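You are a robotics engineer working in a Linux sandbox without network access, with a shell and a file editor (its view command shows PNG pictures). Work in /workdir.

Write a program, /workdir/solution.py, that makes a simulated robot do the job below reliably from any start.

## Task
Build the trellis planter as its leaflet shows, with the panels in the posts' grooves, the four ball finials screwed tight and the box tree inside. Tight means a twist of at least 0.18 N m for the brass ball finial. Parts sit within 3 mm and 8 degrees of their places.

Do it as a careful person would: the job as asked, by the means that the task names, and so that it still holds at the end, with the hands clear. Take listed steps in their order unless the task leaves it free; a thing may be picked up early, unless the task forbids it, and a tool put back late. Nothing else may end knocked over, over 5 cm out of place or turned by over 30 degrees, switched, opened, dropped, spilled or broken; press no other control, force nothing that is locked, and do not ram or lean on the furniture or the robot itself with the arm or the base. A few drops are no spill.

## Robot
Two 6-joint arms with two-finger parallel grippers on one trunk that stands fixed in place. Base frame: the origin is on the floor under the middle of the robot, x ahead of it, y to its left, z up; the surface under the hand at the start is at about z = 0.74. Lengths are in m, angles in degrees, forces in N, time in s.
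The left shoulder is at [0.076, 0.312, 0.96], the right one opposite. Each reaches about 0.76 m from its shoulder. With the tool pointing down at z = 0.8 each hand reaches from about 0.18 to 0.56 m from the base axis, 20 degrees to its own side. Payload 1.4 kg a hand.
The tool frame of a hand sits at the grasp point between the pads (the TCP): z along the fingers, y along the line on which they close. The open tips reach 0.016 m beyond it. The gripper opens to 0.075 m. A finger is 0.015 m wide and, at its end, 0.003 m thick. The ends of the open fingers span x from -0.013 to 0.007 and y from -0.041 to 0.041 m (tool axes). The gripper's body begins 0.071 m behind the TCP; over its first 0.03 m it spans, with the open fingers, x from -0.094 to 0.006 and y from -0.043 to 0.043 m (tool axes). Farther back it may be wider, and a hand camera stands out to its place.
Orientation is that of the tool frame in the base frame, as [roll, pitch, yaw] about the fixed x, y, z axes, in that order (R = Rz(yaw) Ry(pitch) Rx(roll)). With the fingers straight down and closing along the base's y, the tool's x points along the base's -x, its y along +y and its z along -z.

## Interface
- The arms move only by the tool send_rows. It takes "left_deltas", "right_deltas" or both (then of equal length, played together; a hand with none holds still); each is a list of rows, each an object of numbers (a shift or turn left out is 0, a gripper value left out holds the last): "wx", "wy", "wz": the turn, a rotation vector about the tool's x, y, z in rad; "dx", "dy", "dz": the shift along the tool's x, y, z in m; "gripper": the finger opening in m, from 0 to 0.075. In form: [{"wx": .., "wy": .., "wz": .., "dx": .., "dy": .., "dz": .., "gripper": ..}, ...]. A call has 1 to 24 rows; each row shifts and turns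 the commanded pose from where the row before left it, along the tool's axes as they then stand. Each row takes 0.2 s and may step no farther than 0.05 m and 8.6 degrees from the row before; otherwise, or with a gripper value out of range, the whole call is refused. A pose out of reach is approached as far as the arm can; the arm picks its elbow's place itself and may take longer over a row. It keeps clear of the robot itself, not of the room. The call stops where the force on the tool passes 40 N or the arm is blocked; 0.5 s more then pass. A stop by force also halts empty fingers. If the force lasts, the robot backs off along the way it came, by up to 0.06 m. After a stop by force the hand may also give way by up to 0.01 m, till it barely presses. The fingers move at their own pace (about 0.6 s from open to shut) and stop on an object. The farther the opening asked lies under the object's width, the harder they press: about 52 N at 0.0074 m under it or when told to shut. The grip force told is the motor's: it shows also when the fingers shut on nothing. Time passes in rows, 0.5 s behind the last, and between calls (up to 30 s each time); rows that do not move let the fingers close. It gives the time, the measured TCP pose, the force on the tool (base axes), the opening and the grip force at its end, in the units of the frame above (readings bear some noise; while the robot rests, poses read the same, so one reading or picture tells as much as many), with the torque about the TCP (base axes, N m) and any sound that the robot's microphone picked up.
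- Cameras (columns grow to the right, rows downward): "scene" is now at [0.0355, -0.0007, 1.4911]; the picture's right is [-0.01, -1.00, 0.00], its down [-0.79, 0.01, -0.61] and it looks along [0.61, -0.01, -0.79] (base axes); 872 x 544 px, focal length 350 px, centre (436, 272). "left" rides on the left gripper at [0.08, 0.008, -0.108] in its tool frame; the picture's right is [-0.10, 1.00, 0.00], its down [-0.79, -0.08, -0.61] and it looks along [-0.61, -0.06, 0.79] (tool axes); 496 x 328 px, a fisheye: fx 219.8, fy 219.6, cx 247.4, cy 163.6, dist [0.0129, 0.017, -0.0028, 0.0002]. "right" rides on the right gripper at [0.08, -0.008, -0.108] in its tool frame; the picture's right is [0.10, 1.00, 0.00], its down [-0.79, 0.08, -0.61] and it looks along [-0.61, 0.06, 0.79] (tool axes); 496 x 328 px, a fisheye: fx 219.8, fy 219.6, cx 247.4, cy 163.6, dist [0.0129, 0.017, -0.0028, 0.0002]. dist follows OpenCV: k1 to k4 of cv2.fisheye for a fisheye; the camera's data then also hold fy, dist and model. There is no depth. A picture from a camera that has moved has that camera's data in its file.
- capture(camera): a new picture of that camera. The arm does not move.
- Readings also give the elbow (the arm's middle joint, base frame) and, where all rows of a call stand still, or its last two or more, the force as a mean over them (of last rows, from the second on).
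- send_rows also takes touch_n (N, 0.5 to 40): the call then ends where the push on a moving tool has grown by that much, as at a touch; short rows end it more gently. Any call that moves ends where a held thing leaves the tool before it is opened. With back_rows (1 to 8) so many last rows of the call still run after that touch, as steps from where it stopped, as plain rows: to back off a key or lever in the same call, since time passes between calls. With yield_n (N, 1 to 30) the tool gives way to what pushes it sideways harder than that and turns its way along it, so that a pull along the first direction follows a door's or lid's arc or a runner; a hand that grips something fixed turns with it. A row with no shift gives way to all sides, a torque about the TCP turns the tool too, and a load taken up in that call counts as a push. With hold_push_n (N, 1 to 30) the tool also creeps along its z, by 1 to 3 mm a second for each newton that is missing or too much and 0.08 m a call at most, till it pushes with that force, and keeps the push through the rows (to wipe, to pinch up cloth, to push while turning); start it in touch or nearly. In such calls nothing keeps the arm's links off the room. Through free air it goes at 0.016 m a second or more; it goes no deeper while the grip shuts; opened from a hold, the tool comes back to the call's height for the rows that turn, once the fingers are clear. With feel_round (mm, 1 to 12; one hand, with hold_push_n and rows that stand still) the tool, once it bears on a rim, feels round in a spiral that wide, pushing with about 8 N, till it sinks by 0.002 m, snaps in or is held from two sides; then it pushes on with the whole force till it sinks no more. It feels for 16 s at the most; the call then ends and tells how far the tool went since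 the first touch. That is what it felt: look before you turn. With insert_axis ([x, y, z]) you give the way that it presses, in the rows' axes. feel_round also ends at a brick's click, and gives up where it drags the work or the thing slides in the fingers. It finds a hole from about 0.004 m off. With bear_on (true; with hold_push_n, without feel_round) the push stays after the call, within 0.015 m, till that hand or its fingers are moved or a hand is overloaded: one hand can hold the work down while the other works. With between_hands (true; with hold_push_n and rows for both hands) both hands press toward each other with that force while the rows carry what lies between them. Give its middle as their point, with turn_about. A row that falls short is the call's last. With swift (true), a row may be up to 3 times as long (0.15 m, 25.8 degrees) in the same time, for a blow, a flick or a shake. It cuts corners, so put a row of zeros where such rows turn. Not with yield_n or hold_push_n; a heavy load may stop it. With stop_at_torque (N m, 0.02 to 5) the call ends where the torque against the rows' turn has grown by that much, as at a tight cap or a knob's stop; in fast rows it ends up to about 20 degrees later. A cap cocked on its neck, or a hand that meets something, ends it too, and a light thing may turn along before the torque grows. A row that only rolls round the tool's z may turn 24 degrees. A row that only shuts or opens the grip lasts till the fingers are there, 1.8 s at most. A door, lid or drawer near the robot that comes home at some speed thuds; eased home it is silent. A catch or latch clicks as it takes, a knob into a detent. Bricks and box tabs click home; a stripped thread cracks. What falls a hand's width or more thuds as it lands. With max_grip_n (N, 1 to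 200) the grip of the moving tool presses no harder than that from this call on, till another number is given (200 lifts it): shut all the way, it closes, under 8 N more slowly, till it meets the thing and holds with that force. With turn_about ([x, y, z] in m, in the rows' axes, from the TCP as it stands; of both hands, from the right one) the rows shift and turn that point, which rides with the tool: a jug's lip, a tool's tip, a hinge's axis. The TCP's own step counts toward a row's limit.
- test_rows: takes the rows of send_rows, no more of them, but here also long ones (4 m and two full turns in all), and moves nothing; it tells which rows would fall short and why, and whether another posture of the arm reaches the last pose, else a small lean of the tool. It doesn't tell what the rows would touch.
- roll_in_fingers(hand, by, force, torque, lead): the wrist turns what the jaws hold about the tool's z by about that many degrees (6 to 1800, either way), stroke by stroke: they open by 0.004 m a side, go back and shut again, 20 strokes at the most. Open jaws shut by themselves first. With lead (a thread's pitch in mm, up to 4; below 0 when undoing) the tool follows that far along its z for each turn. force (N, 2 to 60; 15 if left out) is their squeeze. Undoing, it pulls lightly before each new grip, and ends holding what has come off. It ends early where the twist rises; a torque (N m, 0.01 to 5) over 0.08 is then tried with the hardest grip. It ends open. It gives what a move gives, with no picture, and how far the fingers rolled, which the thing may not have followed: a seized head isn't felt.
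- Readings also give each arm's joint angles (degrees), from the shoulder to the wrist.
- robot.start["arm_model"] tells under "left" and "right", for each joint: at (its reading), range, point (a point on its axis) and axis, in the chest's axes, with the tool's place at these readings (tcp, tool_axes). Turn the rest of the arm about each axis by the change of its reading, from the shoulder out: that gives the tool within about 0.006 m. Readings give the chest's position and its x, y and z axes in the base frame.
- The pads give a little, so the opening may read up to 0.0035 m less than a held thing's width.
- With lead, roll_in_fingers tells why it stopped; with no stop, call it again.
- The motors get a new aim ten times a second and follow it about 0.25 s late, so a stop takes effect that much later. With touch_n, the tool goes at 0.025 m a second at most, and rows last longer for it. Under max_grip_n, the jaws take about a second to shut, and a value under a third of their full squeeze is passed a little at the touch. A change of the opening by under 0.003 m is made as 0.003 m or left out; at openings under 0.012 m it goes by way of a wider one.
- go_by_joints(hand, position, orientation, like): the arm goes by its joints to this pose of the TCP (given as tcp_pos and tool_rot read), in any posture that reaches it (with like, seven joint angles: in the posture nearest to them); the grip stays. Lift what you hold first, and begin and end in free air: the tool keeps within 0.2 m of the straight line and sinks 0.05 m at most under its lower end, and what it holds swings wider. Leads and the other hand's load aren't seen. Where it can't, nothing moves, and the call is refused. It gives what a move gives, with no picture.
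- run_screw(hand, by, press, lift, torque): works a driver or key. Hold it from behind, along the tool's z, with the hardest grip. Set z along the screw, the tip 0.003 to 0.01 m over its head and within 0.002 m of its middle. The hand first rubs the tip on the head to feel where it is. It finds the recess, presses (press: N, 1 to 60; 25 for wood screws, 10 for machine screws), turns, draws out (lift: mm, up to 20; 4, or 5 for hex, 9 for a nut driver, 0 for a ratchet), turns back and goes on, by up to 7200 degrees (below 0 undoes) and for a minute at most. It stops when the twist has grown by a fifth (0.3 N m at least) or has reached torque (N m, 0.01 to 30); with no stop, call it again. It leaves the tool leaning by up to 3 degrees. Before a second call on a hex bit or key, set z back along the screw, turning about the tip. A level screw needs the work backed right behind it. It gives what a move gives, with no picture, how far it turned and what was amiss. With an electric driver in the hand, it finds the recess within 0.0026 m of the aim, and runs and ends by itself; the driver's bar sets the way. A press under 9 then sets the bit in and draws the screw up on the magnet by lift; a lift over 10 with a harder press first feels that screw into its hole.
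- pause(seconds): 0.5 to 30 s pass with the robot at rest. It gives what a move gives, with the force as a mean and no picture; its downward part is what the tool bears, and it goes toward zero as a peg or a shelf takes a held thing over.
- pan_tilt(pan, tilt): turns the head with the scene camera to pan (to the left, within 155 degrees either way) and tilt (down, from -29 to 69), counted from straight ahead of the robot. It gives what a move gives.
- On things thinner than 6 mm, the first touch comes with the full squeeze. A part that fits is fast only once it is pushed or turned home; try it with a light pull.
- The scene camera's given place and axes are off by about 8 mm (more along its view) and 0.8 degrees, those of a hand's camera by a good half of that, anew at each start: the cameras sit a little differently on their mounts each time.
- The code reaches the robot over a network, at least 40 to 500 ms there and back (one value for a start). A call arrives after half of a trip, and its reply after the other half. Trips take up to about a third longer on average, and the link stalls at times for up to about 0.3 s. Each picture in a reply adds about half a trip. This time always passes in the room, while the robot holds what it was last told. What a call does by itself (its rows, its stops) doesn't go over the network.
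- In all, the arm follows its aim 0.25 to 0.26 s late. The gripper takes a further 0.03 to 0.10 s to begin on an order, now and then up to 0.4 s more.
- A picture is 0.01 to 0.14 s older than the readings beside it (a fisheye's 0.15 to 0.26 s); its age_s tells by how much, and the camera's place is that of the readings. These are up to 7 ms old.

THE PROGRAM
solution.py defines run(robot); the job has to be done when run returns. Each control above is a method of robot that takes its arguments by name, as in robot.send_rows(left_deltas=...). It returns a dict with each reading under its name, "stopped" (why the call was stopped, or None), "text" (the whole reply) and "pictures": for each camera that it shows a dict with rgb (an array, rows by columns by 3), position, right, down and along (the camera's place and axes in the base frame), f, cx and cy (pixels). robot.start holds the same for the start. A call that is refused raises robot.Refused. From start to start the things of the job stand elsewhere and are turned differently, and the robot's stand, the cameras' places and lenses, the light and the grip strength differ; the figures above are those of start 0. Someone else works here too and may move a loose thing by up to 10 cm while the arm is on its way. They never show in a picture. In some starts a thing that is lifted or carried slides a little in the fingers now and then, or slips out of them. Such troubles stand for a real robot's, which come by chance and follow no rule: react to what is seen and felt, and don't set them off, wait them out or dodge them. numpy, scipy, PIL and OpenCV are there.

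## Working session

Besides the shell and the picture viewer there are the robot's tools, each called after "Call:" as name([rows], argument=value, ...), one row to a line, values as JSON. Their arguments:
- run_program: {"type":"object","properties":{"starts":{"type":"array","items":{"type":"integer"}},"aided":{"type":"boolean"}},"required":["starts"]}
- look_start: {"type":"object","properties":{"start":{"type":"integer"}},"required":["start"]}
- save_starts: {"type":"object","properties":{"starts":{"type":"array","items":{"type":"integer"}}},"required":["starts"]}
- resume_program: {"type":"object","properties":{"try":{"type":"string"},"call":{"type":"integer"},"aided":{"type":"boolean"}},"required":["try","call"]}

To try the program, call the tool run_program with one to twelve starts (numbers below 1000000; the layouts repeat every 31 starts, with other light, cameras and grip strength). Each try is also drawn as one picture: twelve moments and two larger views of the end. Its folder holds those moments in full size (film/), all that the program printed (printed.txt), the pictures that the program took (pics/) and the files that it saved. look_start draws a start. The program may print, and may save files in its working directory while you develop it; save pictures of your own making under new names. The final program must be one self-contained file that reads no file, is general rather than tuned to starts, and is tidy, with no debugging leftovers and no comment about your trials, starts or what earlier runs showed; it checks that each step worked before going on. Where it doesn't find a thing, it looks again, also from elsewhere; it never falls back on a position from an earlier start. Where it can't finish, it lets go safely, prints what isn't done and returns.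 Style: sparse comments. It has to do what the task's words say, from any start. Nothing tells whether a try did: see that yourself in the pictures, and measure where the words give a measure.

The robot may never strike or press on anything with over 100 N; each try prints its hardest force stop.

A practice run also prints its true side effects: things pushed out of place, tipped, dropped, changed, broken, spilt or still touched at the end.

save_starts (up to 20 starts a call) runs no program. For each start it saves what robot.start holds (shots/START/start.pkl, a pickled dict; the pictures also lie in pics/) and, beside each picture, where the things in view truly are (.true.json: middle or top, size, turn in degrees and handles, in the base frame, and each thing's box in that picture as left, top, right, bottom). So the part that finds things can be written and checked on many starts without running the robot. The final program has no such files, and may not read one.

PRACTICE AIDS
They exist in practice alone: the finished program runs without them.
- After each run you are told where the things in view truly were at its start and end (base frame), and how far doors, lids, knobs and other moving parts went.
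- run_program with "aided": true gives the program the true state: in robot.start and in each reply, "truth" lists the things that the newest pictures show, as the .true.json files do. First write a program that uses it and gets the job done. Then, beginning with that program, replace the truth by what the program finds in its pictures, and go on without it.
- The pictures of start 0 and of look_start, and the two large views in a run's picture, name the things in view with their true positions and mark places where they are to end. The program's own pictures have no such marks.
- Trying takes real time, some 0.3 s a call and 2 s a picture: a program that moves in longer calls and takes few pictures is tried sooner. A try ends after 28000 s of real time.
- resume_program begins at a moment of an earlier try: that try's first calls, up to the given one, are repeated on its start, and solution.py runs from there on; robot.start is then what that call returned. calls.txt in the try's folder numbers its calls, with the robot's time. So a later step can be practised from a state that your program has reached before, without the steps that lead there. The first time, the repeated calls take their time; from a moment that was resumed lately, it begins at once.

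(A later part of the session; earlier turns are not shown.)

```bash
cd /workdir && cat src/g_build.py; cat dev/hooks.py dev/make.py dev/common.py dev/show.py dev/sum.sh dev/ed.py
```

```text
# ---------------------------------------------------------------- the job

BUILD_SPOT, BUILD_SPREAD = np.array([0.32, 0.025]), np.array([0.005, 0.012])
ANYWHERE = doubt((100, 100, 0.3), (0.1, 0.1, 3.5))
SCREW_TORQUE = 0.26
THREAD_LENGTH = 5.5 * MM


def corner(index, height, yaw=0.0):
    """A pose on one of the base's rods; a post at yaw 0 has its grooves facing its neighbours."""
    return turn('z', 90 * index) @ standing(-ROD_OFFSET, -ROD_OFFSET, height, yaw)


def side_of(index):
    return turn('z', 90 * index) @ standing(0, -ROD_OFFSET, SLAB_TOP)


class Builder(Cell):

    def __init__(self, robot):
        super().__init__(robot)
        self.base, self.rack, self.rest, self.rim, self.tree = map(self.add, ('base', 'rack', 'rest', 'rim', 'tree'))
        self.posts = [self.add('post', self.rack, standing(x, 0, 8 * MM, 90 * k - 90), doubt((0.5, 0.5, 0.2), (0.2, 0.2, 1)))
                      for k, x in enumerate(RACK_ROW)]
        self.panels = [self.add('panel', self.rack, standing(x, 130 * MM, 9.7 * MM, -90), doubt((0.5, 0.5, 0.3), (1, 0.2, 0.5)))
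                       for x in RACK_ROW]
        self.finials = [self.add('finial') for _ in range(4)]
        self.table_edge, self.tight = None, []

    def loose(self, kind):
        return [thing for thing in self.things if thing.kind == kind and thing.parent is not self.base]

    # -------- finding the parts

    def survey(self):
        """Finds whatever is still loose on the table, looking again from other sides if need be."""
        def yaws(thing, span, z=0.0):
            return [standing(0, 0, z, yaw_of(thing.pose) + yaw) for yaw in range(-span // 2, span // 2, 6)]

        searches = {'base': lambda view: self.locate(view, self.base, yaws(self.base, 90), ANYWHERE)}
        if len(self.group(self.rack)) > 1:
            searches['rack'] = lambda view: self.locate(view, self.rack, yaws(self.rack, 360), ANYWHERE)
        if not self.rim.parent:
            searches['rim'] = lambda view: self.locate(view, self.rim, yaws(self.rim, 90, REST_TOP), ANYWHERE)
        if not self.tree.parent:
            searches['tree'] = lambda view: self.locate(view, self.tree, [np.eye(4)], doubt((100, 100, 0.3), 0))
        balls = [finial for finial in self.finials if not finial.parent]
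        if balls:
            searches['finials'] = lambda view: self.locate_balls(view, balls)
        for pan, tilt in HEAD_POSES:
            view = self.overview(pan, tilt)
            searches = {name: search for name, search in searches.items() if not search(view)}
            if not searches:
                break
        if self.table_edge is None:
            self.table_edge, self.rest.local = view.near_edge(), levelled(self.rim.pose)
        if searches:
            raise Trouble('not found: ' + ', '.join(searches))

    def prepare(self):
        for arm in self.arms.values():
            self.park(arm)
            self.calibrate(arm)
        self.survey()

    # -------- the base

    def plan_slide(self):
        """A way for the base across the table to where both hands reach all over it."""
        step, grid = 0.01, table_grid((0.22, 0.72), (-0.25, 0.25), 0.01)
        others = np.vstack([thing.skin for thing in self.things if thing not in self.group(self.base)])
        others = np.unique(others[:, :2].round(2), axis=0)
        room = np.abs(grid[:, None, :2] - others).max(2).min(1) - 86 * MM
        room = np.minimum(room, grid[:, 0] - 70 * MM - self.table_edge)
        toll = 1 + np.maximum(25 - room / MM, 0) ** 2 / 60
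        lengths = np.linalg.norm(grid[:, None] - grid, axis=2) / step
        graph = np.where(lengths < 2.3, lengths * (toll + toll[:, None]) / 2, 0)
        start = np.linalg.norm(grid - self.base.at, axis=1).argmin()
        cost, previous = dijkstra(graph, indices=start, return_predecessors=True)
        route = [(cost + toll + (((grid[:, :2] - BUILD_SPOT) / BUILD_SPREAD) ** 2).sum(1)).argmin()]
        while route[0] != start:
            route.insert(0, previous[route[0]])
        return grid[route]

    def askew(self):
        return wrap(yaw_of(self.base.pose), 90)

    def pull(self, route):
        """Pulls the base by one rod and turns it square, till another rod should take over."""
        spots = list(route[::-2][::-1][1:]) + [route[-1]] * 2
        turns = np.minimum(6.0 * np.arange(1, len(spots) + 1), abs(self.askew())) * np.sign(self.askew())
        legs = [standing(*spot, yaw_of(self.base.pose) - by) for spot, by in zip(spots, turns)]
        way, options = unit(spots[:3][-1] - self.base.at), []
        for arm, rod, quarter, lean in itertools.product(self.arms.values(), range(4), range(4), (20, 30, 40)):
            hold = corner(rod, 0.075) @ pointing(90 * quarter, lean)
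            start = self.base.pose @ hold
            cost = self.strain(arm, [raised(start, 0.06)])
            cost += self.strain(arm, [start], 0.03) if cost < UNFIT else 0
            count = 0
            while cost < UNFIT and count < len(legs) and self.strain(arm, [legs[count] @ hold], 0.03, [self.base]) < 20:
                count += 1
            if count >= 2:
                lever = (start[:3, 3] - self.base.at) / ROD_OFFSET
                drift = np.sign(np.cross(lever, way)[2])
                cost += 3 * drift * self.askew() - 8 * lever @ way - 4 * min(count, 6) + lean / 10
                options.append((cost, (arm, hold, legs[:count], drift)))
        arm, hold, legs, drift = cheapest(options)
        print('pull', arm.side, brief(hold), len(legs), drift, self.askew())
        self.reach_for(arm, self.base, hold, 0.04)
        arm.grip(0)
        if arm.gap < 5 * MM:
            raise Trouble('the fingers missed the rod')
        self.attach(arm, self.base, inv(hold))
        lead = np.zeros(6)
        try:
            for leg in legs:
                lead = arm.haul(leg @ hold, lead)
                self.track(arm, self.picture(arm), arm.palm, [self.base], HAULED)
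                print('leg', brief(leg), brief(self.base.pose), arm.gap, lead, truth_of('slate base'))
                if drift * self.askew() > 7 or apart(leg, self.base.pose)[0] > 0.05:
                    break
        finally:
            self.let_go(arm, None, levelled(self.base.pose), doubt((5, 5, 0.3), (0.1, 0.1, 3)), 0.04)
            arm.rise(0.06)
        self.look(arm, self.base)

    def slide_base(self):
        for _ in range(10):
            route = self.plan_slide()
            if np.linalg.norm(route[-1] - self.base.at) < 0.015 and abs(self.askew()) < 10:
                return
            self.pull(route)
        raise Trouble('the base does not come within reach')

    # -------- the parts

    def confirm(self, arm, part, seat, lift=0.045):
        """Draws the hand back and checks that the part sits where it should."""
        arm.rise(lift)
        view = self.look(arm, self.base)
        seen = agreement([Edges(view, part, self.things + arm.bulk).measure(1.4)])
        print('seated', part.kind, '%.2f' % seen, brief(inv(seat) @ part.local), truth_of(part, self.base))
        if seen < 0.35 or apart(part.local, seat)[0] > 0.004:
            raise Trouble(f'the {part.kind} does not sit in its place')

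    def plan(self, kind, seats, ways):
        """The nearest loose part, and the best of its ways that leaves a fitting seat for each of the rest."""
        taken = [thing.local[:2, 3] for thing in self.group(self.base) if thing.kind == kind]
        seats = [seat for seat in seats if all(np.linalg.norm(seat[:2, 3] - spot) > 0.02 for spot in taken)]
        parts = sorted(self.loose(kind), key=lambda part: part.at[0])
        table = np.full((len(parts), len(seats)), UNFIT)
        options = [list(ways(part, seats, parts[:k + 1])) for k, part in enumerate(parts)]
        for row, choices in zip(table, options):
            for cost, index, _ in choices:
                row[index] = min(row[index], cost)
        best = linear_sum_assignment(table)[1][0]
        print('plan', table[0, best])
        return parts[0], cheapest((cost, choice) for cost, index, choice in options[0] if index == best)

    def post_ways(self, post, seats, gone):
        for arm, quarter, lean in itertools.product(self.arms.values(), range(4), (10, 15, 20, 25, 30, 35)):
            hold = shift(z=POST_LENGTH - 7 * MM) @ pointing(90 * quarter, lean) @ shift(x=3 * MM)
            cost = self.strain(arm, [raised(post.pose @ hold, h) for h in (0, 0.05)], 0.042, gone) + lean / 5
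            for index, seat in enumerate(seats) if cost < UNFIT else ():
                place = self.base.pose @ seat @ hold
                total = cost + self.strain(arm, [raised(place, STUD_TOP - SLAB_TOP + 0.02)])
                for release in (0.002, 0.008, 0.014, 0.022) if total < UNFIT else ():
                    yield (total + self.strain(arm, [raised(place, release)], 0.04) + release * 700,
                           index, (arm, hold, seat, release))

    def set_post(self):
        post, (arm, hold, seat, release) = self.plan('post', [corner(i, SLAB_TOP) for i in range(4)], self.post_ways)
        print('way', arm.side, brief(hold), brief(seat), release)
        self.take(arm, post, hold, 0.042)
        self.insert(arm, self.base, seat, STUD_TOP - SLAB_TOP, release)
        self.confirm(arm, post, seat)

    def panel_ways(self, panel, seats, gone):
        for arm, half, lean, slant in itertools.product(self.arms.values(), range(2), (0, 10, 20), range(0, 21, 4)):
            depth = (19 if slant <= 4 else 12) * MM
            hold = shift(z=PANEL_HEIGHT - depth) @ pointing(180 * half, lean) @ shift(3 * MM, 0, -16 * MM)
            hinge = shift(z=PANEL_HEIGHT - depth / 2)
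            outward = np.sign((panel.at - shoulder(arm.side)) @ panel.pose[:3, 1])
            grasp = hinge @ turn('x', outward * slant) @ inv(hinge) @ hold
            cost = self.strain(arm, [raised(panel.pose @ grasp, h) for h in (0, 0.03)], 0.03, gone) + 1.5 * slant + lean / 5
            for (index, seat), flip in itertools.product(enumerate(seats), (0, 180)) if cost < UNFIT else ():
                place = self.base.pose @ seat @ turn('z', flip) @ hold
                total = cost + self.strain(arm, [raised(place, POST_LENGTH + 0.02)])
                if total < UNFIT:
                    yield (total + self.strain(arm, [place], 0.024),
                           index, (arm, hold, grasp if slant else None, seat @ turn('z', flip)))

    def set_panel(self):
        panel, (arm, hold, grasp, seat) = self.plan('panel', [side_of(i) for i in range(4)], self.panel_ways)
        print('way', arm.side, brief(hold if grasp is None else grasp), brief(seat))
        self.take(arm, panel, hold, 0.03, grasp)
        self.insert(arm, self.base, seat, POST_LENGTH)
        self.confirm(arm, panel, seat)

    def set_rim(self):
        rim, options = self.rim, []
        for arm, bar, half, lean in itertools.product(self.arms.values(), range(4), range(2), (0, 10, 20, 30)):
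            hold = turn('z', 90 * bar) @ shift(0, -57.5 * MM, MM) @ pointing(180 * half, lean) @ shift(z=-16 * MM)
            cost = self.strain(arm, [raised(rim.pose @ hold, h) for h in (0, 0.05)], 0.045, [rim, self.rest]) + lean / 5
            for quarter in range(4) if cost < UNFIT else ():
                seat = standing(0, 0, POST_TOP, 90 * quarter)
                place = self.base.pose @ seat @ hold
                total = cost + self.strain(arm, [place, raised(place, 0.05)]) + apart(place, rim.pose @ hold)[1] / 30
                options.append((total, (arm, hold, seat)))
        arm, hold, seat = cheapest(options)
        print('plan', min(o[0] for o in options))
        self.take(arm, rim, hold, 0.045)
        self.insert(arm, self.base, seat, STUD_TOP - POST_TOP)
        self.confirm(arm, rim, seat)

    def round_ways(self, holds, opening, lift, part, seats, gone):
        """Ways to take a round part and set it down with the hand pointing about away from its shoulder."""
        for arm, (toll, hold), swing in itertools.product(self.arms.values(), holds, (0, -25, 25, -50, 50, -80, 80)):
            hold = turn('z', bearing(arm.side, part.at) + swing - yaw_of(part.pose)) @ hold
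            cost = self.strain(arm, [raised(part.pose @ hold, h) for h in (0, 0.03, 0.06)], opening, gone)
            for (index, seat), aside in itertools.product(enumerate(seats), (0, -30, 30)) if cost < UNFIT else ():
                spot = self.base.pose @ seat
                seat = seat @ turn('z', bearing(arm.side, spot[:3, 3]) + aside - yaw_of(spot @ hold @ turn('y', 180)))
                place = self.base.pose @ seat @ hold
                total = cost + toll + (abs(swing) + abs(aside)) / 10 + self.strain(arm, [raised(place, lift)])
                yield total + self.strain(arm, [place], opening), index, (arm, hold, seat)

    def set_finial(self):
        holds = [(lean / 5, shift(z=BALL_HEIGHT) @ pointing(0, lean) @ shift(3 * MM, 0, -6 * MM)) for lean in (0, 15, 30, 40)]
        seats = [corner(i, STUD_TOP - THREAD_LENGTH) for i in range(4)]
        finial, (arm, hold, seat) = self.plan('finial', seats, partial(self.round_ways, holds, 0.045, 0.03))
        self.take(arm, finial, hold, 0.045)
        self.insert(arm, self.base, seat, THREAD_LENGTH)
        self.confirm(arm, finial, seat, 0.03)

    def tighten(self):
        finial = min((finial for finial in self.finials if finial not in self.tight), key=lambda finial: finial.at[1])
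        options = []
        for arm in self.arms.values():
            yaw = bearing(arm.side, finial.at) - yaw_of(finial.pose)
            hold = shift(z=BALL_HEIGHT) @ pointing(yaw) @ shift(z=-5 * MM)
            cost = self.strain(arm, [finial.pose @ turn('z', by) @ hold for by in (-60, 0, 60)])
            options.append((cost + 100 * np.linalg.norm(shoulder(arm.side) - finial.at), (arm, hold)))
        arm, hold = cheapest(options)
        for _ in range(6):
            if apart(arm.pose, finial.pose @ hold)[0] > 0.06:
                self.clear_way(arm)
                self.fly(arm, finial.pose @ hold, 0.045)
            arm.line(raised(finial.pose @ hold, 0.015), opening=0.045)
            self.look(arm, self.base)
            arm.settle(finial.pose @ hold)
            rolled, tight = arm.roll(1260, SCREW_TORQUE)
            arm.grip(0.045)
            finial.local = raised(finial.local, -min(rolled / 360 * THREAD_PITCH, finial.local[2, 3] - RIM_TOP))
            self.estimate.loosen(finial, doubt((0, 0, 1), 0))
            arm.rise(0.03)
            self.look(arm, self.base)
            print('rolled', rolled, tight, finial.local[2, 3], truth_of(finial, self.base))
            if tight and finial.local[2, 3] < RIM_TOP + 0.002:
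                self.tight.append(finial)
                return
        raise Trouble('the finial does not come tight')

    def set_tree(self):
        lift = RIM_TOP - SLAB_TOP + 0.045
        holds = [(abs(lean - 40) / 5, shift(z=CROWN_HEIGHT) @ pointing(0, lean) @ shift(6 * MM, 0, 0)) for lean in (20, 30, 40, 50, 60)]
        tree, (arm, hold, seat) = self.plan('tree', [shift(z=SLAB_TOP)], partial(self.round_ways, holds, FULL_OPENING, lift))
        self.take(arm, tree, hold, FULL_OPENING, away=-0.06 * (tree.pose @ hold)[:3, 2])
        self.insert(arm, self.base, seat, 0.02, above=lift - 0.03)
        arm.line(arm.pose @ shift(z=-0.06))
        self.estimate.loosen(tree, doubt((2, 2, 0), 0))
        self.confirm(arm, tree, seat, 0.02)

    def steps(self):
        yield 'prepare', self.prepare
        yield 'base', self.slide_base
        for i in range(4):
            yield f'post {i + 1}', self.set_post
        for i in range(4):
            yield f'panel {i + 1}', self.set_panel
        yield 'rim', self.set_rim
        for i in range(4):
            yield f'finial {i + 1}', self.set_finial
        for i in range(4):
            yield f'screw {i + 1}', self.tighten
        yield 'tree', self.set_tree
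        yield 'park', lambda: [self.park(arm) for arm in self.arms.values()]

import traceback
_G={'truth':{}}
class _Rec:
    def __init__(s,robot):
        s._r=robot;s.start=robot.start;s.Refused=robot.Refused;s.n=0
    def __getattr__(s,name):
        f=getattr(s._r,name)
        def call(**k):
            r=f(**k);s.n+=1
            ex=[l for l in r.get('text','').split('\n') if l and not l.startswith(('time:','left_','right_','chest','head pan','left joints allow','right joints allow'))]
            if name!='capture' and (ex or r.get('stopped')): print('   !!',s.n,name,r.get('stopped'),ex)
            if r.get('truth') is not None: _G['truth']=r['truth']
            if 'right_force' in r: _G['last']=r
            return r
        return call
def truth_of(thing,base=None):
    if not _G['truth']: return ''
    if isinstance(thing,str): return [(t['centre'],t['yaw'],t['tilt']) for t in _G['truth'] if t['name']==thing]
    kind=thing.kind
    h={'post':.043,'panel':.0425,'rim':.005,'finial':.0165,'tree':.0975,'base':.0665}[kind]
    c=apply(thing.pose,[0,0,h]);T=[t for t in _G['truth'] if kind in t['name']]
    if not T: return ''
    t=min(T,key=lambda t:np.linalg.norm(t['centre']-c))
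    b=[t for t in _G['truth'] if t['name']=='slate base']
    if base is None or not b: return 'TRUE %s yaw %s tilt %s'%(t['centre'],t['yaw'],t['tilt'])
    B=standing(*b[0]['centre'][:2],TABLE+h,b[0]['yaw'])
    return 'TRUE %s yaw %.0f tilt %s'%(np.round(apply(inv(B),t['centre'])*1000,1),wrap(t['yaw']-b[0]['yaw'],90),t['tilt'])
_find=Estimate.find
def _find2(self,view,bodies,screens,least):
    job=_G['job'];_G['k']=_G.get('k',0)+1
    blob=dumps((job,view.camera,bodies,screens))
    before=[inv(view.camera.pose)@b.pose for b in bodies[:1]];t0=_time.process_time()
    a=_find(self,view,bodies,screens,least)
    kinds='+'.join(sorted({([k for k,s in SHAPES.items() if s is b.shape]+['finger'])[0] for b in bodies}))
    d=step_between(before[0]@bodies[0].pivot,inv(view.camera.pose)@bodies[0].pose@bodies[0].pivot)
    print('   look %d call %d %s %.2f moved %s %s (%.1fs)'%(_G['k'],job.robot.n,kinds,a,np.round(d[:3]*1000,1),np.round(np.degrees(d[3:]),1),_time.process_time()-t0))
    pickle.dump(dict(blob=blob,after=dumps((job,view.camera,bodies,screens)),png=cv2.imencode('.png',view.rgb.astype(np.uint8))[1],focal=view.focal,centre=view.centre,dist=view.dist,truth=_G['truth'],kinds=kinds,a=a),open('look%03d.pkl'%_G['k'],'wb'))
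    return a
Estimate.find=_find2
_follow=Arm.follow
_moves=[]
def _follow2(self,path,**k):
    start=self.joints;sag,fr=self.sag.copy(),self.friction.copy()
    r=_follow(self,path,**k)
    _moves.append(dict(side=self.side,start=start,path=np.array(path),end=self.joints,sag=sag,friction=fr,k=k,n=_G['job'].robot.n,held=None if self.held is None else [n for n,s in SHAPES.items() if s is self.held.shape][0],force=np.r_[_G['last'][self.side+'_force'],_G['last'][self.side+'_moment']]))
    return r
Arm.follow=_follow2
def run(robot):
    np.set_printoptions(suppress=True,linewidth=200,precision=3)
    rec=_Rec(robot)
    if RESUME:
        job,rec.n,first=loads(base64.b64decode(RESUME),rec);_G['k']=500;first=FIRST or first
    else: job,first=Builder(rec),None
    _G['job']=job
    try:
        for name,step in job.steps():
            if first and name!=first: continue
            first=None
            print('==',name,'call',rec.n);open('state_%s.bin'%name.replace(' ',''),'wb').write(dumps((job,rec.n,name)))
            if name==STOP: break
            for attempt in range(3):
                try: step();break
                except Trouble as e:
                    _G.setdefault('troubles',[]).append(name+': '+str(e))
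                    print('TROUBLE',name,e,'call',rec.n);traceback.print_exc(file=__import__('sys').stdout,limit=-3)
                    for c in ('scene','left','right'): rec.capture(camera=c)
                    print('gaps',[a.gap for a in job.arms.values()],'truth',[(t['name'][-8:],t['centre'],t['yaw'],t['tilt']) for t in _G['truth']])
                    if any(a.held for a in job.arms.values()) or attempt==2: raise
                    for a in job.arms.values():
                        if a.gap<.012: a.grip(.04)
                    job.survey()
        else: open('state_end.bin','wb').write(dumps((job,rec.n,'end')));print('== end call',rec.n)
    except Exception: traceback.print_exc(file=__import__('sys').stdout)
    for a in job.arms.values(): print(a.side,'errors',a.errors.local,'friction',a.friction,'sag',a.sag)
    print('='*1500);print('reached',name,'troubles',_G.get('troubles'))
    pickle.dump(_moves,open('moves.pkl','wb'))
"""make.py [stop] [state file] [first step] [extra file] : dev build; make.py final : clean build"""
import sys,glob,base64
src=''.join(open(f).read() for f in sorted(glob.glob('/workdir/src/*.py')))
if sys.argv[1:2]==['final']: open('/workdir/solution.py','w').write(src);sys.exit()
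a=sys.argv[1:]+['']*4
res=base64.b64encode(open(a[1],'rb').read()).decode() if a[1] else ''
src+=open('/workdir/dev/common.py').read()+'\nSTOP=%r\nRESUME=%r\nFIRST=%r\n'%(a[0],res,a[2])+open('/workdir/dev/hooks.py').read()
if a[3]: src+=open(a[3]).read()
open('/workdir/solution.py','w').write(src);compile(src,'s','exec')

# ================= dev only
import pickle, gzip, io, base64, time as _time
def _shapes():
    return {id(s):k for k,s in SHAPES.items()}
class _P(pickle.Pickler):
    def persistent_id(self,o):
        if isinstance(o,type) and globals().get(o.__name__) is o and o.__name__[0]!='_' and o.__name__ not in('Rotation','ConvexHull'): return ('c',o.__name__)
        if type(o).__name__=='_Rec': return ('r','')
        if type(o).__name__=='Shape' and id(o) in _shapes(): return ('s',_shapes()[id(o)])
class _U(pickle.Unpickler):
    robot=None
    def persistent_load(self,p):
        return globals()[p[1]] if p[0]=='c' else SHAPES[p[1]] if p[0]=='s' else self.robot
def dumps(o):
    b=io.BytesIO();_P(b,4).dump(o);return gzip.compress(b.getvalue(),1)
def loads(b,robot=None):
    u=_U(io.BytesIO(gzip.decompress(b)));u.robot=robot;return u.load()
def overlay(view,bodies,screens,s=2):
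    im=cv2.resize((255*(np.clip(view.rgb,0,255)/255)**.75).astype(np.uint8)[...,::-1],None,fx=s,fy=s,interpolation=cv2.INTER_CUBIC)
    for b in bodies:
        e=Edges(view,b,screens).measure(1.4)
        if not len(e.uv): continue
        for p,k in zip(e.uv,(np.abs(e.misses())<1)&(e.strength>.3)):
            cv2.circle(im,tuple(np.int32((p+.5)*s*16-8).tolist()),10 if s<3 else 16,(255,255,0) if k else (255,0,255),-1,cv2.LINE_AA,4)
    return im
def brief(T):
    r=Rotation.from_matrix(T[:3,:3]).as_euler('xyz',degrees=True)
    return '[%.1f %.1f %.1f | %.1f %.1f %.1f]'%(*(T[:3,3]*1000),*r)
"""show.py run k1 k2 ... [-s scale] [-b x0,y0,x1,y1] [-c cols] [-r refit] [-n no overlay]"""
from dv2 import *
import argparse
globals().update(load('abcdefg'))
def get(run,k,which='after'):
    d=pickle.load(open(glob.glob(f'/workdir/runs/{run}*')[0]+'/look%03d.pkl'%k,'rb'))
    job,cam,bodies,screens=loads(d[which])
    pic=dict(rgb=cv2.imdecode(d['png'],1),f=d['focal'][0],fy=d['focal'][1],cx=d['centre'][0]+.5,cy=d['centre'][1]+.5,dist=d['dist'])
    return job,View(pic,cam),bodies,screens,d
if __name__=='__main__':
    p=argparse.ArgumentParser();p.add_argument('run');p.add_argument('k',nargs='+',type=int);p.add_argument('-s',type=float,default=1.5);p.add_argument('-b');p.add_argument('-c',type=int,default=2);p.add_argument('-r',action='store_true');p.add_argument('-n',action='store_true');p.add_argument('-p',action='store_true')
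    a=p.parse_args();ims=[]
    for k in a.k:
        job,v,bodies,screens,d=get(a.run,k,'blob' if a.r or a.p else 'after')
        if a.r: print(k,job.estimate.find(v,bodies,screens),d['a'])
        im=overlay(v,[] if a.n else bodies,screens,a.s)
        if a.b:
            b=[int(float(x)*a.s) for x in a.b.split(',')];im=im[b[1]:b[3],b[0]:b[2]].copy()
        cv2.putText(im,'%d %.2f'%(k,d['a']),(4,16),0,.55,(0,255,255),1,cv2.LINE_AA);ims.append(im)
    mosaic(ims,min(a.c,len(ims)),'/workdir/v/a.png')
#!/bin/bash
# sum.sh run-dir from to
f=$1/log.txt; [ -f $f ] || f=$1/printed.txt
sed -n "/== $2/,/== ${3:-zzz}/p" $f | grep -E '^(==|way|hover|seen|felt|down|seated|rolled|TROUBLE|   !!)' | sed -E 's/; the commanded pose.*measured one//; s/\x27(left|right)_[^\x27]*\x27//g' | cut -c1-${W:-150}
def sub(f,a,b):
    f='/workdir/'+f
    s=open(f).read();assert a in s,(f,a);open(f,'w').write(s.replace(a,b))
```

```bash
cd /workdir && ls runs | tail -22; for d in runs/024*; do echo $d; W=170 dev/sum.sh $d 'finial 1' 'screw 1' | grep -v '^   !!' | head -40; done | head -230
```

```text
020_start17
020_start29
020_start3
020_start9
021_start17
022_start0
022_start29
023_start0
023_start17
023_start29
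023_start3
023_start9
024_start32
024_start33
024_start35
024_start36
024_start37
024_start38
024_start39
024_start41
024_start42
024_start43
runs/024_start32
== finial 1 call 374
hover 0.0 0.0 [1.6 1.3 17.5 | 0.3 -0.4 0.4] TRUE [ 53.1 -54.9 143.5] yaw -32 tilt 0
felt False [-0.1 -0.5 1.7 | 1.0 -1.4 -0.4] TRUE [ 56.1 -56.  127.5] yaw -32 tilt 0
seated finial 0.73 [0.1 -0.1 1.2 | 0.0 0.0 0.0] TRUE [ 56.1 -56.  127.5] yaw -32 tilt 0
== finial 2 call 398
hover 0.0 0.0 [-0.8 0.3 13.0 | 0.0 0.4 0.1] TRUE [ 56.   55.1 138.5] yaw 27 tilt 2
felt False [0.1 -0.2 1.9 | -0.1 -1.9 -0.2] TRUE [ 57.   56.  127.5] yaw 23 tilt 0
seated finial 0.66 [0.0 -0.3 1.5 | 0.0 0.0 0.0] TRUE [ 57.   56.  127.5] yaw 23 tilt 0
== finial 3 call 423
hover 0.0 0.0 [-2.7 -2.2 13.6 | 0.2 0.4 -0.3] TRUE [-53.   57.9 139.5] yaw -42 tilt 2
felt False [2.8 2.5 7.5 | -1.7 -5.3 0.2] TRUE [-58.1  54.1 133.5] yaw -42 tilt 3
hover 1.5 0.0 [1.2 -1.6 16.5 | 0.0 0.1 0.0] TRUE [-56.   58.  142.5] yaw -42 tilt 2
felt False [3.9 0.4 8.1 | -1.1 -4.1 -0.1] TRUE [-58.   57.1 134.5] yaw -42 tilt 2
hover -1.5 0.0 [-1.9 0.0 17.4 | 0.4 1.1 0.1] TRUE [-54.1  55.9 143.5] yaw -42 tilt 2
felt True [0.5 -0.1 1.5 | -0.1 -0.4 0.0] TRUE [-55.1  56.  127.5] yaw -42 tilt 0
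seated finial 0.68 [0.1 -0.2 1.7 | 0.0 -0.0 -0.0] TRUE [-56.1  56.  127.5] yaw -42 tilt 0
== finial 4 call 464
hover 0.0 0.0 [0.8 -2.8 16.4 | -0.1 -0.3 -0.2] TRUE [-56.9 -53.  141.5] yaw 38 tilt 3
felt False [1.9 1.7 7.5 | -0.8 -2.9 -0.4] TRUE [-59.  -57.  133.5] yaw 38 tilt 1
hover 1.5 0.0 [1.6 0.6 14.2 | -0.1 0.3 0.3] TRUE [-59.  -56.  140.5] yaw 39 tilt 3
felt False [0.1 -0.2 1.5 | 0.2 -1.2 -0.5] TRUE [-56.  -56.1 127.5] yaw 40 tilt 0
seated finial 0.65 [0.1 -0.2 1.1 | 0.0 0.0 -0.0] TRUE [-56.  -56.1 127.5] yaw 41 tilt 0
== screw 1 call 497
runs/024_start33
runs/024_start35
== finial 1 call 369
hover 0.0 0.0 [-1.4 -0.7 16.7 | -0.3 -0.1 0.1] TRUE [-55.1 -56.  141.5] yaw -38 tilt 2
felt False [-0.5 -0.5 2.3 | -0.0 -1.2 0.5] TRUE [-55.1 -56.  127.5] yaw -41 tilt 0
seated finial 0.69 [0.1 -0.2 0.8 | 0.0 0.0 0.0] TRUE [-55.1 -56.  127.5] yaw -41 tilt 0
== finial 2 call 394
hover 0.0 0.0 [-0.5 0.7 15.6 | 0.1 0.1 -0.1] TRUE [ 55.  -56.2 140.5] yaw 40 tilt 1
felt False [-1.3 -0.7 1.8 | -0.3 -1.3 -0.0] TRUE [ 56.  -56.1 127.5] yaw 39 tilt 0
seated finial 0.64 [-0.1 -0.2 -0.6 | 0.0 -0.0 0.0] TRUE [ 56.  -56.1 127.5] yaw 39 tilt 0
== finial 3 call 419
hover 0.0 0.0 [-0.1 0.3 15.9 | 0.0 -0.7 0.1] TRUE [-58.   56.  142.5] yaw -41 tilt 2
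felt False [-0.0 -0.8 2.2 | 0.3 -1.5 0.0] TRUE [-56.   56.1 127.5] yaw -42 tilt 0
seated finial 0.58 [0.2 -0.3 1.1 | 0.0 0.0 -0.0] TRUE [-56.   56.1 127.5] yaw -43 tilt 0
== finial 4 call 444
hover 0.0 0.0 [0.0 -1.4 15.8 | -0.0 0.0 -0.0] TRUE [ 55.   58.  141.5] yaw 30 tilt 1
felt False [0.3 1.8 6.9 | -0.4 -2.2 -0.9] TRUE [ 53.2  54.9 133.5] yaw 29 tilt 2
hover 1.5 0.0 [0.8 -0.4 15.4 | -0.0 -0.2 0.2] TRUE [ 54.1  56.9 141.5] yaw 30 tilt 1
felt False [2.1 -0.0 6.6 | -0.5 -2.3 -0.6] TRUE [ 53.1  56.9 133.5] yaw 29 tilt 1
hover -1.5 0.0 [-1.6 0.1 15.0 | 0.1 0.2 0.1] TRUE [ 55.2  55.  141.5] yaw 29 tilt 2
felt False [-1.2 0.1 6.3 | -0.5 -2.2 -0.8] TRUE [ 56.2  55.  133.5] yaw 28 tilt 1
hover 0.0 0.0 [-0.8 0.9 14.1 | 0.1 0.4 0.1] TRUE [ 55.2  55.  140.5] yaw 29 tilt 3
felt False [-0.5 0.6 6.1 | -0.2 -2.2 -0.6] TRUE [ 55.2  55.  133.5] yaw 28 tilt 0
hover 3.0 0.0 [2.2 1.4 14.6 | 0.2 0.2 0.3] TRUE [ 52.1  56.8 141.5] yaw 29 tilt 3
felt False [4.1 -0.4 6.2 | -0.6 -2.7 -0.7] TRUE [ 53.   57.9 133.5] yaw 27 tilt 0
hover 0.0 1.5 [0.4 2.0 16.5 | 0.1 -0.2 0.0] TRUE [ 53.2  54.9 143.5] yaw 28 tilt 2
felt False [1.1 1.5 6.2 | -0.4 -2.4 -0.7] TRUE [ 53.2  54.9 133.5] yaw 27 tilt 0
hover 0.0 -1.5 [-0.4 -0.5 15.5 | 0.1 0.3 0.2] TRUE [ 55.1  56.  142.5] yaw 28 tilt 3
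felt True [0.2 -0.7 0.7 | 0.8 -0.5 -0.0] TRUE [ 56.1  57.  127.5] yaw 28 tilt 0
seated finial 0.51 [0.0 -0.3 -0.0 | 0.0 -0.0 0.0] TRUE [ 56.1  57.  127.5] yaw 27 tilt 0
== screw 1 call 517
runs/024_start36
== finial 1 call 374
hover 0.0 0.0 [-0.3 0.5 15.0 | 0.2 -2.1 -0.2] TRUE [-57.1  56.  140.5] yaw -45 tilt 1
felt False [-0.6 0.0 2.2 | 0.4 -2.3 -0.1] TRUE [-56.1  55.  127.5] yaw -45 tilt 0
seated finial 0.49 [0.0 0.1 0.9 | -0.0 0.0 0.0] TRUE [-56.1  55.  127.5] yaw -45 tilt 0
== finial 2 call 398
hover 0.0 0.0 [0.9 0.7 16.0 | 0.0 -0.0 0.1] TRUE [-58.  -55.  140.5] yaw -4 tilt 1
felt False [1.8 -0.1 7.8 | 0.5 -2.7 -0.1] TRUE [-57.  -55.  133.5] yaw -5 tilt 1
hover 1.5 0.0 [1.9 1.4 16.2 | -0.1 -0.1 0.3] TRUE [-58.  -56.  141.5] yaw -4 tilt 2
felt False [0.0 0.3 2.0 | -0.1 -1.1 0.3] TRUE [-56.  -56.1 127.5] yaw -7 tilt 0
seated finial 0.67 [0.1 0.3 1.5 | -0.0 0.0 -0.0] TRUE [-56.  -56.1 127.5] yaw -7 tilt 0
== finial 3 call 431
hover 0.0 0.0 [0.9 -0.3 17.0 | -0.1 -0.2 0.2] TRUE [ 54.2 -53.9 141.5] yaw -15 tilt 1
felt False [0.6 0.1 8.3 | -0.5 -0.7 0.0] TRUE [ 54.2 -53.9 133.5] yaw -15 tilt 1
hover 1.5 0.0 [0.1 0.5 16.3 | -0.1 0.1 -0.0] TRUE [ 54.1 -54.9 140.5] yaw -15 tilt 1
felt False [2.4 0.5 8.5 | -0.6 -1.1 -0.4] TRUE [ 53.2 -53.9 133.5] yaw -16 tilt 1
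hover -1.5 0.0 [-1.5 1.0 17.0 | 0.0 -0.1 0.0] TRUE [ 55.1 -56.  141.5] yaw -15 tilt 1
felt False [-1.4 -0.1 2.9 | 0.0 -1.0 0.2] TRUE [ 56.1 -56.  127.5] yaw -17 tilt 0
seated finial 0.65 [-0.0 0.2 0.3 | -0.0 -0.0 0.0] TRUE [ 56.1 -56.  127.5] yaw -17 tilt 0
== finial 4 call 472
hover 0.0 0.0 [1.4 -0.1 18.8 | -0.2 -0.4 -0.1] TRUE [ 53.1  58.2 144.5] yaw 23 tilt 1
felt False [-0.9 -0.1 1.4 | -0.0 -0.8 0.5] TRUE [ 56.   56.1 127.5] yaw 21 tilt 0
seated finial 0.55 [-0.0 -0.0 -0.0 | 0.0 -0.0 -0.0] TRUE [ 56.   56.1 127.5] yaw 21 tilt 0
== screw 1 call 497
runs/024_start37
runs/024_start38
== finial 1 call 350
hover 0.0 0.0 [0.7 -0.6 17.6 | -0.2 -0.3 0.2] TRUE [ 56.2 -56.4 144.5] yaw -37 tilt 1
felt False [0.0 0.9 6.5 | -0.6 -0.9 -0.1] TRUE [ 56.4 -58.4 133.5] yaw -38 tilt 1
hover 1.5 0.0 [1.4 -0.2 15.7 | 0.0 -0.2 0.0] TRUE [ 55.2 -56.5 141.5] yaw -38 tilt 1
felt False [0.7 -1.1 1.5 | -0.3 -1.2 -0.0] TRUE [ 56.1 -55.4 127.5] yaw -39 tilt 0
seated finial 0.67 [0.1 -0.3 1.8 | 0.0 0.0 0.0] TRUE [ 56.1 -55.4 127.5] yaw -39 tilt 0
== finial 2 call 382
hover 0.0 0.0 [0.6 0.9 16.4 | 0.2 -0.3 0.1] TRUE [ 54.4  56.  142.5] yaw 38 tilt 1
felt False [1.6 -0.9 2.0 | -0.1 -4.6 0.3] TRUE [ 56.4  56.2 127.5] yaw 35 tilt 0
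seated finial 0.62 [0.1 -0.4 2.1 | 0.0 0.0 0.0] TRUE [ 56.4  56.2 127.5] yaw 35 tilt 0
== finial 3 call 407
hover 0.0 0.0 [-1.7 -1.4 11.9 | -0.3 0.8 -0.1] TRUE [-55.2  56.5 137.5] yaw -44 tilt 2
felt False [2.0 0.6 7.2 | 1.1 -2.9 -0.1] TRUE [-58.3  57.2 133.5] yaw -44 tilt 2
hover 1.5 0.0 [2.1 2.2 15.6 | -0.1 -0.1 0.3] TRUE [-60.2  56.  141.5] yaw -44 tilt 1
felt False [0.8 -0.5 1.3 | 0.3 -1.8 0.3] TRUE [-56.1  55.4 127.5] yaw 43 tilt 0
seated finial 0.66 [0.2 -0.3 1.2 | 0.0 0.0 -0.0] TRUE [-56.1  55.4 127.5] yaw 42 tilt 0
== finial 4 call 440
hover 0.0 0.0 [2.4 -3.0 18.9 | -0.2 -0.6 -0.5] TRUE [-57.7 -53.3 144.5] yaw 13 tilt 1
felt False [2.3 -0.2 6.9 | -0.3 -2.4 -0.4] TRUE [-58.4 -56.4 133.5] yaw 13 tilt 1
hover 1.5 0.0 [0.1 1.3 15.3 | 0.3 0.2 0.2] TRUE [-57.2 -58.3 141.5] yaw 13 tilt 2
felt False [0.2 -0.6 0.9 | -0.1 -1.4 -0.2] TRUE [-56.5 -55.2 127.5] yaw 13 tilt 0
seated finial 0.70 [0.0 -0.2 0.6 | 0.0 0.0 0.0] TRUE [-56.5 -55.2 127.5] yaw 13 tilt 0
== screw 1 call 473
runs/024_start39
== finial 1 call 397
hover 0.0 0.0 [0.0 0.3 17.1 | -0.2 -0.2 0.0] TRUE [-57.7 -56.6 144.5] yaw 11 tilt 0
felt False [-1.5 -0.5 0.3 | -0.5 -1.6 -0.5] TRUE [-55.7 -56.3 127.5] yaw 11 tilt 0
seated finial 0.64 [-0.1 -0.3 -1.4 | 0.0 -0.0 0.0] TRUE [-55.7 -56.3 127.5] yaw 11 tilt 0
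== finial 2 call 421
hover 0.0 0.0 [0.7 0.2 15.1 | 0.1 -0.4 -0.3] TRUE [ 53.3 -56.1 142.5] yaw -13 tilt 1
felt False [1.0 -0.2 5.6 | -0.1 -1.2 -0.4] TRUE [ 53.3 -56.1 133.5] yaw -13 tilt 1
hover 1.5 0.0 [-1.1 0.9 14.3 | 0.0 0.4 0.2] TRUE [ 53.6 -58.1 141.5] yaw -12 tilt 2
felt False [1.6 0.6 5.5 | -0.2 -1.0 -0.6] TRUE [ 52.3 -56.3 133.5] yaw -13 tilt 1
hover -1.5 0.0 [-1.8 0.3 16.5 | 0.0 -0.1 0.1] TRUE [ 54.5 -57.  143.5] yaw -12 tilt 2
felt False [-1.4 -1.7 0.3 | 0.3 -1.5 -0.1] TRUE [ 56.4 -56.7 127.5] yaw -13 tilt 0
seated finial 0.72 [-0.0 -0.5 -2.0 | 0.0 -0.0 0.0] TRUE [ 56.4 -56.7 127.5] yaw -13 tilt 0
== finial 3 call 463
hover 0.0 0.0 [-0.7 0.1 15.5 | 0.0 0.3 0.1] TRUE [ 56.   54.3 143.5] yaw -26 tilt 1
felt False [-0.3 -1.4 -0.4 | -0.4 -1.5 0.1] TRUE [ 56.8  55.4 127.5] yaw -26 tilt 0
seated finial 0.56 [-0.1 -0.7 -0.7 | 0.1 -0.0 -0.0] TRUE [ 56.8  55.4 127.5] yaw -26 tilt 0
== finial 4 call 488
hover 0.0 0.0 [0.1 -1.2 20.9 | -0.1 0.0 0.0] TRUE [-55.3  55.8 149.5] yaw -30 tilt 1
felt False [0.1 1.4 5.1 | 0.8 -2.6 -0.8] TRUE [-57.2  54.6 133.5] yaw -31 tilt 2
hover 1.5 0.0 [0.4 0.1 17.2 | 0.1 0.2 -0.1] TRUE [-56.3  55.7 145.5] yaw -30 tilt 1
felt False [0.4 -0.6 -0.1 | 0.7 -1.5 0.3] TRUE [-55.3  55.8 127.5] yaw -29 tilt 0
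seated finial 0.65 [0.1 -0.4 -0.4 | 0.0 0.0 -0.0] TRUE [-55.3  55.8 127.5] yaw -29 tilt 0
== screw 1 call 521
runs/024_start41
== finial 1 call 360
hover 0.0 0.0 [-0.2 0.2 14.1 | 0.0 -0.1 -0.2] TRUE [ 53.2 -56.8 138.5] yaw -44 tilt 1
felt False [0.2 -0.5 7.8 | -0.6 -1.1 -0.3] TRUE [ 53.2 -56.8 133.5] yaw -44 tilt 1
hover 1.5 0.0 [2.1 0.0 15.9 | 0.0 0.1 0.3] TRUE [ 51.2 -55.7 140.5] yaw -43 tilt 2
felt False [1.6 0.2 7.7 | -0.4 -0.9 -0.2] TRUE [ 52.2 -56.8 133.5] yaw -44 tilt 1
hover -1.5 0.0 [-2.4 1.3 16.1 | 0.1 0.1 -0.0] TRUE [ 54.  -58.9 140.5] yaw -44 tilt 2
felt False [-1.1 0.0 7.5 | -0.4 -1.1 -0.2] TRUE [ 54.1 -57.9 133.5] yaw -44 tilt 1
hover 0.0 0.0 [0.1 -0.5 16.4 | -0.1 0.0 0.1] TRUE [ 53.2 -55.8 141.5] yaw -44 tilt 2
felt False [-0.1 0.3 7.3 | -0.4 -1.3 -0.4] TRUE [ 53.1 -57.8 133.5] yaw -44 tilt 1
hover 3.0 0.0 [3.1 0.7 16.9 | 0.2 -0.1 0.1] TRUE [ 50.2 -55.6 142.5] yaw -44 tilt 2
felt False [2.5 -0.0 7.4 | -0.4 -0.9 -0.5] TRUE [ 51.2 -55.7 133.5] yaw -44 tilt 1
hover 0.0 1.5 [0.4 3.2 17.2 | 0.1 0.1 0.3] TRUE [ 51.  -58.7 141.5] yaw -43 tilt 2
felt False [0.6 1.3 7.4 | 0.1 -1.0 -0.2] TRUE [ 52.1 -57.8 133.5] yaw -44 tilt 1
hover 0.0 -1.5 [-1.2 -1.1 15.6 | 0.4 0.2 0.2] TRUE [ 54.2 -55.9 140.5] yaw -44 tilt 2
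felt False [1.5 -0.1 7.4 | -0.9 -1.5 -0.3] TRUE [ 52.2 -56.8 133.5] yaw -44 tilt 1
hover -3.0 0.0 [-2.7 -0.2 15.1 | -0.0 0.2 0.2] TRUE [ 55.1 -58.  139.5] yaw -44 tilt 3
felt False [-1.2 0.4 7.3 | -0.3 -1.4 -0.4] TRUE [ 54.1 -57.9 133.5] yaw -44 tilt 1
hover 1.5 1.5 [3.1 1.3 16.4 | -0.0 -0.1 0.3] TRUE [ 49.2 -56.6 141.5] yaw -44 tilt 2
felt False [1.8 0.6 7.5 | -0.5 -1.1 -0.2] TRUE [ 51.2 -56.7 133.5] yaw -44 tilt 1
hover 1.5 -1.5 [0.4 -1.1 17.1 | 0.0 0.1 -0.1] TRUE [ 53.2 -55.8 141.5] yaw -44 tilt 2
felt False [0.9 -1.8 7.5 | -0.5 -0.8 -0.3] TRUE [ 53.3 -54.9 133.5] yaw -44 tilt 2
hover -1.5 1.5 [-2.6 3.4 14.7 | 0.2 0.4 -0.1] TRUE [ 52.9 -60.8 139.5] yaw -44 tilt 3
felt False [-0.2 0.5 7.3 | -0.3 -1.3 -0.2] TRUE [ 53.1 -57.8 133.5] yaw -44 tilt 1
hover -1.5 -1.5 [-3.2 -2.3 14.7 | 0.0 0.2 0.0] TRUE [ 56.2 -56.1 139.5] yaw -44 tilt 3
felt False [-0.6 0.3 7.4 | -0.5 -1.3 -0.4] TRUE [ 54.1 -57.9 133.5] yaw -44 tilt 1
TROUBLE finial 1 the finial does not go in call 470
==========================================================================================================================================================================
runs/024_start42
== finial 1 call 385
hover 0.0 0.0 [-1.0 0.0 14.5 | 0.0 0.2 -0.2] TRUE [ 55.   56.  141.5] yaw 6 tilt 1
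felt False [-0.3 -1.0 0.8 | -0.3 -1.5 -0.8] TRUE [ 56.   57.  127.5] yaw 6 tilt 0
seated finial 0.58 [0.0 -0.5 -0.1 | 0.0 -0.0 0.0] TRUE [ 56.   57.  127.5] yaw 6 tilt 0
== finial 2 call 409
hover 0.0 0.0 [0.4 0.4 15.3 | -0.2 0.1 0.3] TRUE [ 54.  -55.  141.5] yaw -18 tilt 2
felt False [0.9 1.1 6.9 | 0.6 -0.9 -0.2] TRUE [ 54.  -56.  133.5] yaw -18 tilt 1
hover 1.5 0.0 [1.5 1.9 17.1 | 0.1 -0.0 0.1] TRUE [ 52.  -56.  142.5] yaw -18 tilt 1
felt False [0.4 0.5 7.2 | 0.9 -0.5 -0.3] TRUE [ 55.  -55.  133.5] yaw -19 tilt 1
hover -1.5 0.0 [-0.7 2.0 16.4 | 0.3 0.1 -0.0] TRUE [ 54.  -57.  141.5] yaw -18 tilt 2
felt False [-3.2 1.1 7.1 | 0.8 -0.8 0.1] TRUE [ 57.  -58.  133.5] yaw -18 tilt 1
hover 0.0 0.0 [0.2 2.2 16.7 | 0.2 -0.1 -0.1] TRUE [ 53.  -57.  141.5] yaw -18 tilt 2
felt False [0.1 0.9 7.2 | 0.8 -3.1 -0.1] TRUE [ 55.  -56.  133.5] yaw -19 tilt 1
hover 3.0 0.0 [3.0 1.8 17.4 | 0.0 -0.0 0.2] TRUE [ 51.  -55.  142.5] yaw -18 tilt 3
felt False [2.3 0.9 7.2 | 0.6 -1.0 -0.3] TRUE [ 53.  -54.  133.5] yaw -19 tilt 2
hover 0.0 1.5 [-0.9 3.0 15.7 | 0.1 0.3 -0.2] TRUE [ 53.  -58.  140.5] yaw -19 tilt 4
felt False [-0.6 1.0 7.4 | 0.7 -1.1 -0.2] TRUE [ 55.  -56.  133.5] yaw -19 tilt 2
hover 0.0 -1.5 [-0.7 -1.1 15.4 | 0.2 0.3 -0.1] TRUE [ 55.  -54.  139.5] yaw -19 tilt 4
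felt False [-0.9 -1.4 2.2 | 0.0 -3.2 0.6] TRUE [ 57.  -55.  127.5] yaw -18 tilt 0
seated finial 0.69 [-0.1 -0.4 -0.5 | 0.0 0.0 0.0] TRUE [ 57.  -56.  127.5] yaw -18 tilt 0
== finial 3 call 482
hover 0.0 0.0 [2.5 -0.5 21.4 | -0.2 -1.1 -0.3] TRUE [-59.   58.  147.5] yaw -31 tilt 2
felt False [-0.5 -0.2 1.5 | -0.3 -1.8 -0.1] TRUE [-56.   56.  127.5] yaw -28 tilt 0
seated finial 0.68 [0.0 -0.2 0.4 | 0.0 -0.0 0.0] TRUE [-56.   56.  127.5] yaw -27 tilt 0
== finial 4 call 509
hover 0.0 0.0 [0.2 1.1 16.9 | -0.1 -0.8 -0.2] TRUE [-58.  -56.  143.5] yaw -16 tilt 3
felt False [3.0 -0.2 6.7 | -0.1 -2.7 -0.2] TRUE [-59.  -55.  133.5] yaw -15 tilt 1
hover 1.5 0.0 [1.3 1.7 15.8 | 0.0 0.1 0.6] TRUE [-58.  -57.  142.5] yaw -14 tilt 3
felt False [2.3 0.6 6.4 | -0.0 -2.4 0.1] TRUE [-58.  -56.  133.5] yaw -15 tilt 1
hover -1.5 0.0 [-1.4 -0.4 15.9 | -0.0 0.1 -0.0] TRUE [-55.  -56.  142.5] yaw -15 tilt 3
felt False [-0.5 2.7 6.2 | -0.9 -1.8 -0.4] TRUE [-56.  -59.  133.5] yaw -15 tilt 0
hover 0.0 0.0 [0.1 2.1 14.8 | 0.1 0.4 0.2] TRUE [-57.  -58.  141.5] yaw -14 tilt 3
felt False [-0.4 2.0 6.0 | -0.8 -2.0 -0.5] TRUE [-55.  -59.  133.5] yaw -15 tilt 0
hover 3.0 0.0 [3.1 1.0 15.7 | 0.1 0.2 0.3] TRUE [-59.  -56.  142.5] yaw -14 tilt 2
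felt False [0.5 -0.3 0.4 | -0.2 -1.4 -0.9] TRUE [-56.  -56.  127.5] yaw -13 tilt 0
seated finial 0.68 [-0.1 -0.3 0.3 | 0.0 -0.0 -0.0] TRUE [-56.  -56.  127.5] yaw -13 tilt 0
== screw 1 call 569
runs/024_start43
== finial 1 call 388
hover 0.0 0.0 [0.9 -0.0 17.4 | 0.0 -0.4 -0.0] TRUE [ 53.1 -55.8 143.5] yaw -31 tilt 1
felt False [0.2 -1.3 1.7 | 0.3 -4.5 -0.1] TRUE [ 56.2 -55.6 127.5] yaw -30 tilt 0
seated finial 0.72 [-0.0 -0.4 -0.1 | 0.0 -0.0 0.0] TRUE [ 56.2 -55.6 127.5] yaw -30 tilt 0
== finial 2 call 412
hover 0.0 0.0 [-0.3 0.5 17.0 | 0.0 0.1 0.3] TRUE [-58.5 -56.6 142.5] yaw 41 tilt 2
felt False [0.5 0.9 7.6 | 1.9 -2.2 -0.8] TRUE [-57.6 -56.4 133.5] yaw 40 tilt 1
hover 1.5 0.0 [-0.6 1.6 14.9 | -0.2 0.4 0.3] TRUE [-58.4 -57.5 140.5] yaw 41 tilt 3
felt False [0.6 2.3 7.4 | 2.1 -2.1 -0.4] TRUE [-58.4 -57.5 133.5] yaw 41 tilt 1
hover -1.5 0.0 [-2.1 -0.3 14.9 | -0.1 0.2 0.4] TRUE [-56.3 -58.3 140.5] yaw 42 tilt 3
felt False [-1.2 -0.1 7.1 | 1.6 -1.9 -0.8] TRUE [-56.3 -58.3 133.5] yaw 41 tilt 0
hover 0.0 0.0 [-1.4 0.7 14.6 | -0.2 0.3 0.3] TRUE [-57.3 -58.4 140.5] yaw 42 tilt 3
felt False [0.4 1.4 7.1 | 2.1 -2.5 -0.7] TRUE [-57.4 -57.4 133.5] yaw 41 tilt 0
hover 3.0 0.0 [0.5 2.6 15.2 | -0.2 0.2 0.3] TRUE [-59.4 -57.7 141.5] yaw 42 tilt 3
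felt False [1.4 3.4 7.1 | 1.9 -2.1 -1.0] TRUE [-60.5 -56.8 133.5] yaw 41 tilt 1
hover 0.0 1.5 [-1.9 1.6 16.1 | -0.2 0.2 0.2] TRUE [-58.2 -59.5 142.5] yaw 42 tilt 3
felt False [-0.9 2.4 7.0 | 1.6 -2.0 -0.7] TRUE [-57.3 -58.4 133.5] yaw 41 tilt 1
hover 0.0 -1.5 [-0.3 0.6 14.6 | -0.0 0.2 0.2] TRUE [-56.4 -57.3 140.5] yaw 43 tilt 3
felt True [0.5 -0.7 1.6 | 0.3 -0.5 0.2] TRUE [-55.6 -56.2 127.5] yaw 43 tilt 0
seated finial 0.73 [0.3 -0.3 0.7 | 0.0 0.0 -0.0] TRUE [-55.6 -56.2 127.5] yaw 43 tilt 0
== finial 3 call 486
hover 0.0 0.0 [-0.4 -0.7 15.0 | 0.1 -0.2 -0.0] TRUE [ 55.6  56.2 140.5] yaw -7 tilt 2
felt False [0.4 -1.6 1.8 | -1.4 -4.8 -0.3] TRUE [ 55.6  56.2 127.5] yaw -8 tilt 0
seated finial 0.56 [-0.1 -0.6 0.7 | 0.0 -0.0 -0.0] TRUE [ 55.6  56.2 127.5] yaw -8 tilt 0
== finial 4 call 511
hover 0.0 0.0 [0.3 -1.5 14.7 | -0.1 0.3 -0.2] TRUE [-57.3  56.4 139.5] yaw -30 tilt 1
felt False [0.6 0.6 8.0 | -0.2 -3.8 -0.4] TRUE [-57.1  54.5 133.5] yaw -30 tilt 2
hover 1.5 0.0 [2.2 -0.1 16.1 | -0.1 -0.0 0.2] TRUE [-59.3  56.2 141.5] yaw -29 tilt 1
felt False [3.2 0.3 8.0 | -0.8 -6.9 -0.3] TRUE [-58.2  55.3 133.5] yaw -29 tilt 5
hover -1.5 0.0 [-0.4 1.5 15.7 | 0.0 -0.1 0.4] TRUE [-57.9  53.3 141.5] yaw -29 tilt 2
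felt False [0.8 0.9 7.6 | -0.6 -6.6 -0.3] TRUE [-55.9  53.6 133.5] yaw -29 tilt 5
hover 0.0 0.0 [0.5 0.6 15.0 | 0.0 0.2 0.1] TRUE [-58.1  54.3 141.5] yaw -29 tilt 2
felt False [2.3 0.4 7.7 | -1.0 -7.6 -0.3] TRUE [-57.1  54.5 133.5] yaw -29 tilt 6
hover 3.0 0.0 [3.2 1.0 16.4 | 0.1 -0.2 0.2] TRUE [-60.2  55.1 142.5] yaw -28 tilt 1
felt False [3.5 0.2 7.4 | -0.3 -3.9 -0.5] TRUE [-59.2  55.2 133.5] yaw -29 tilt 2
```

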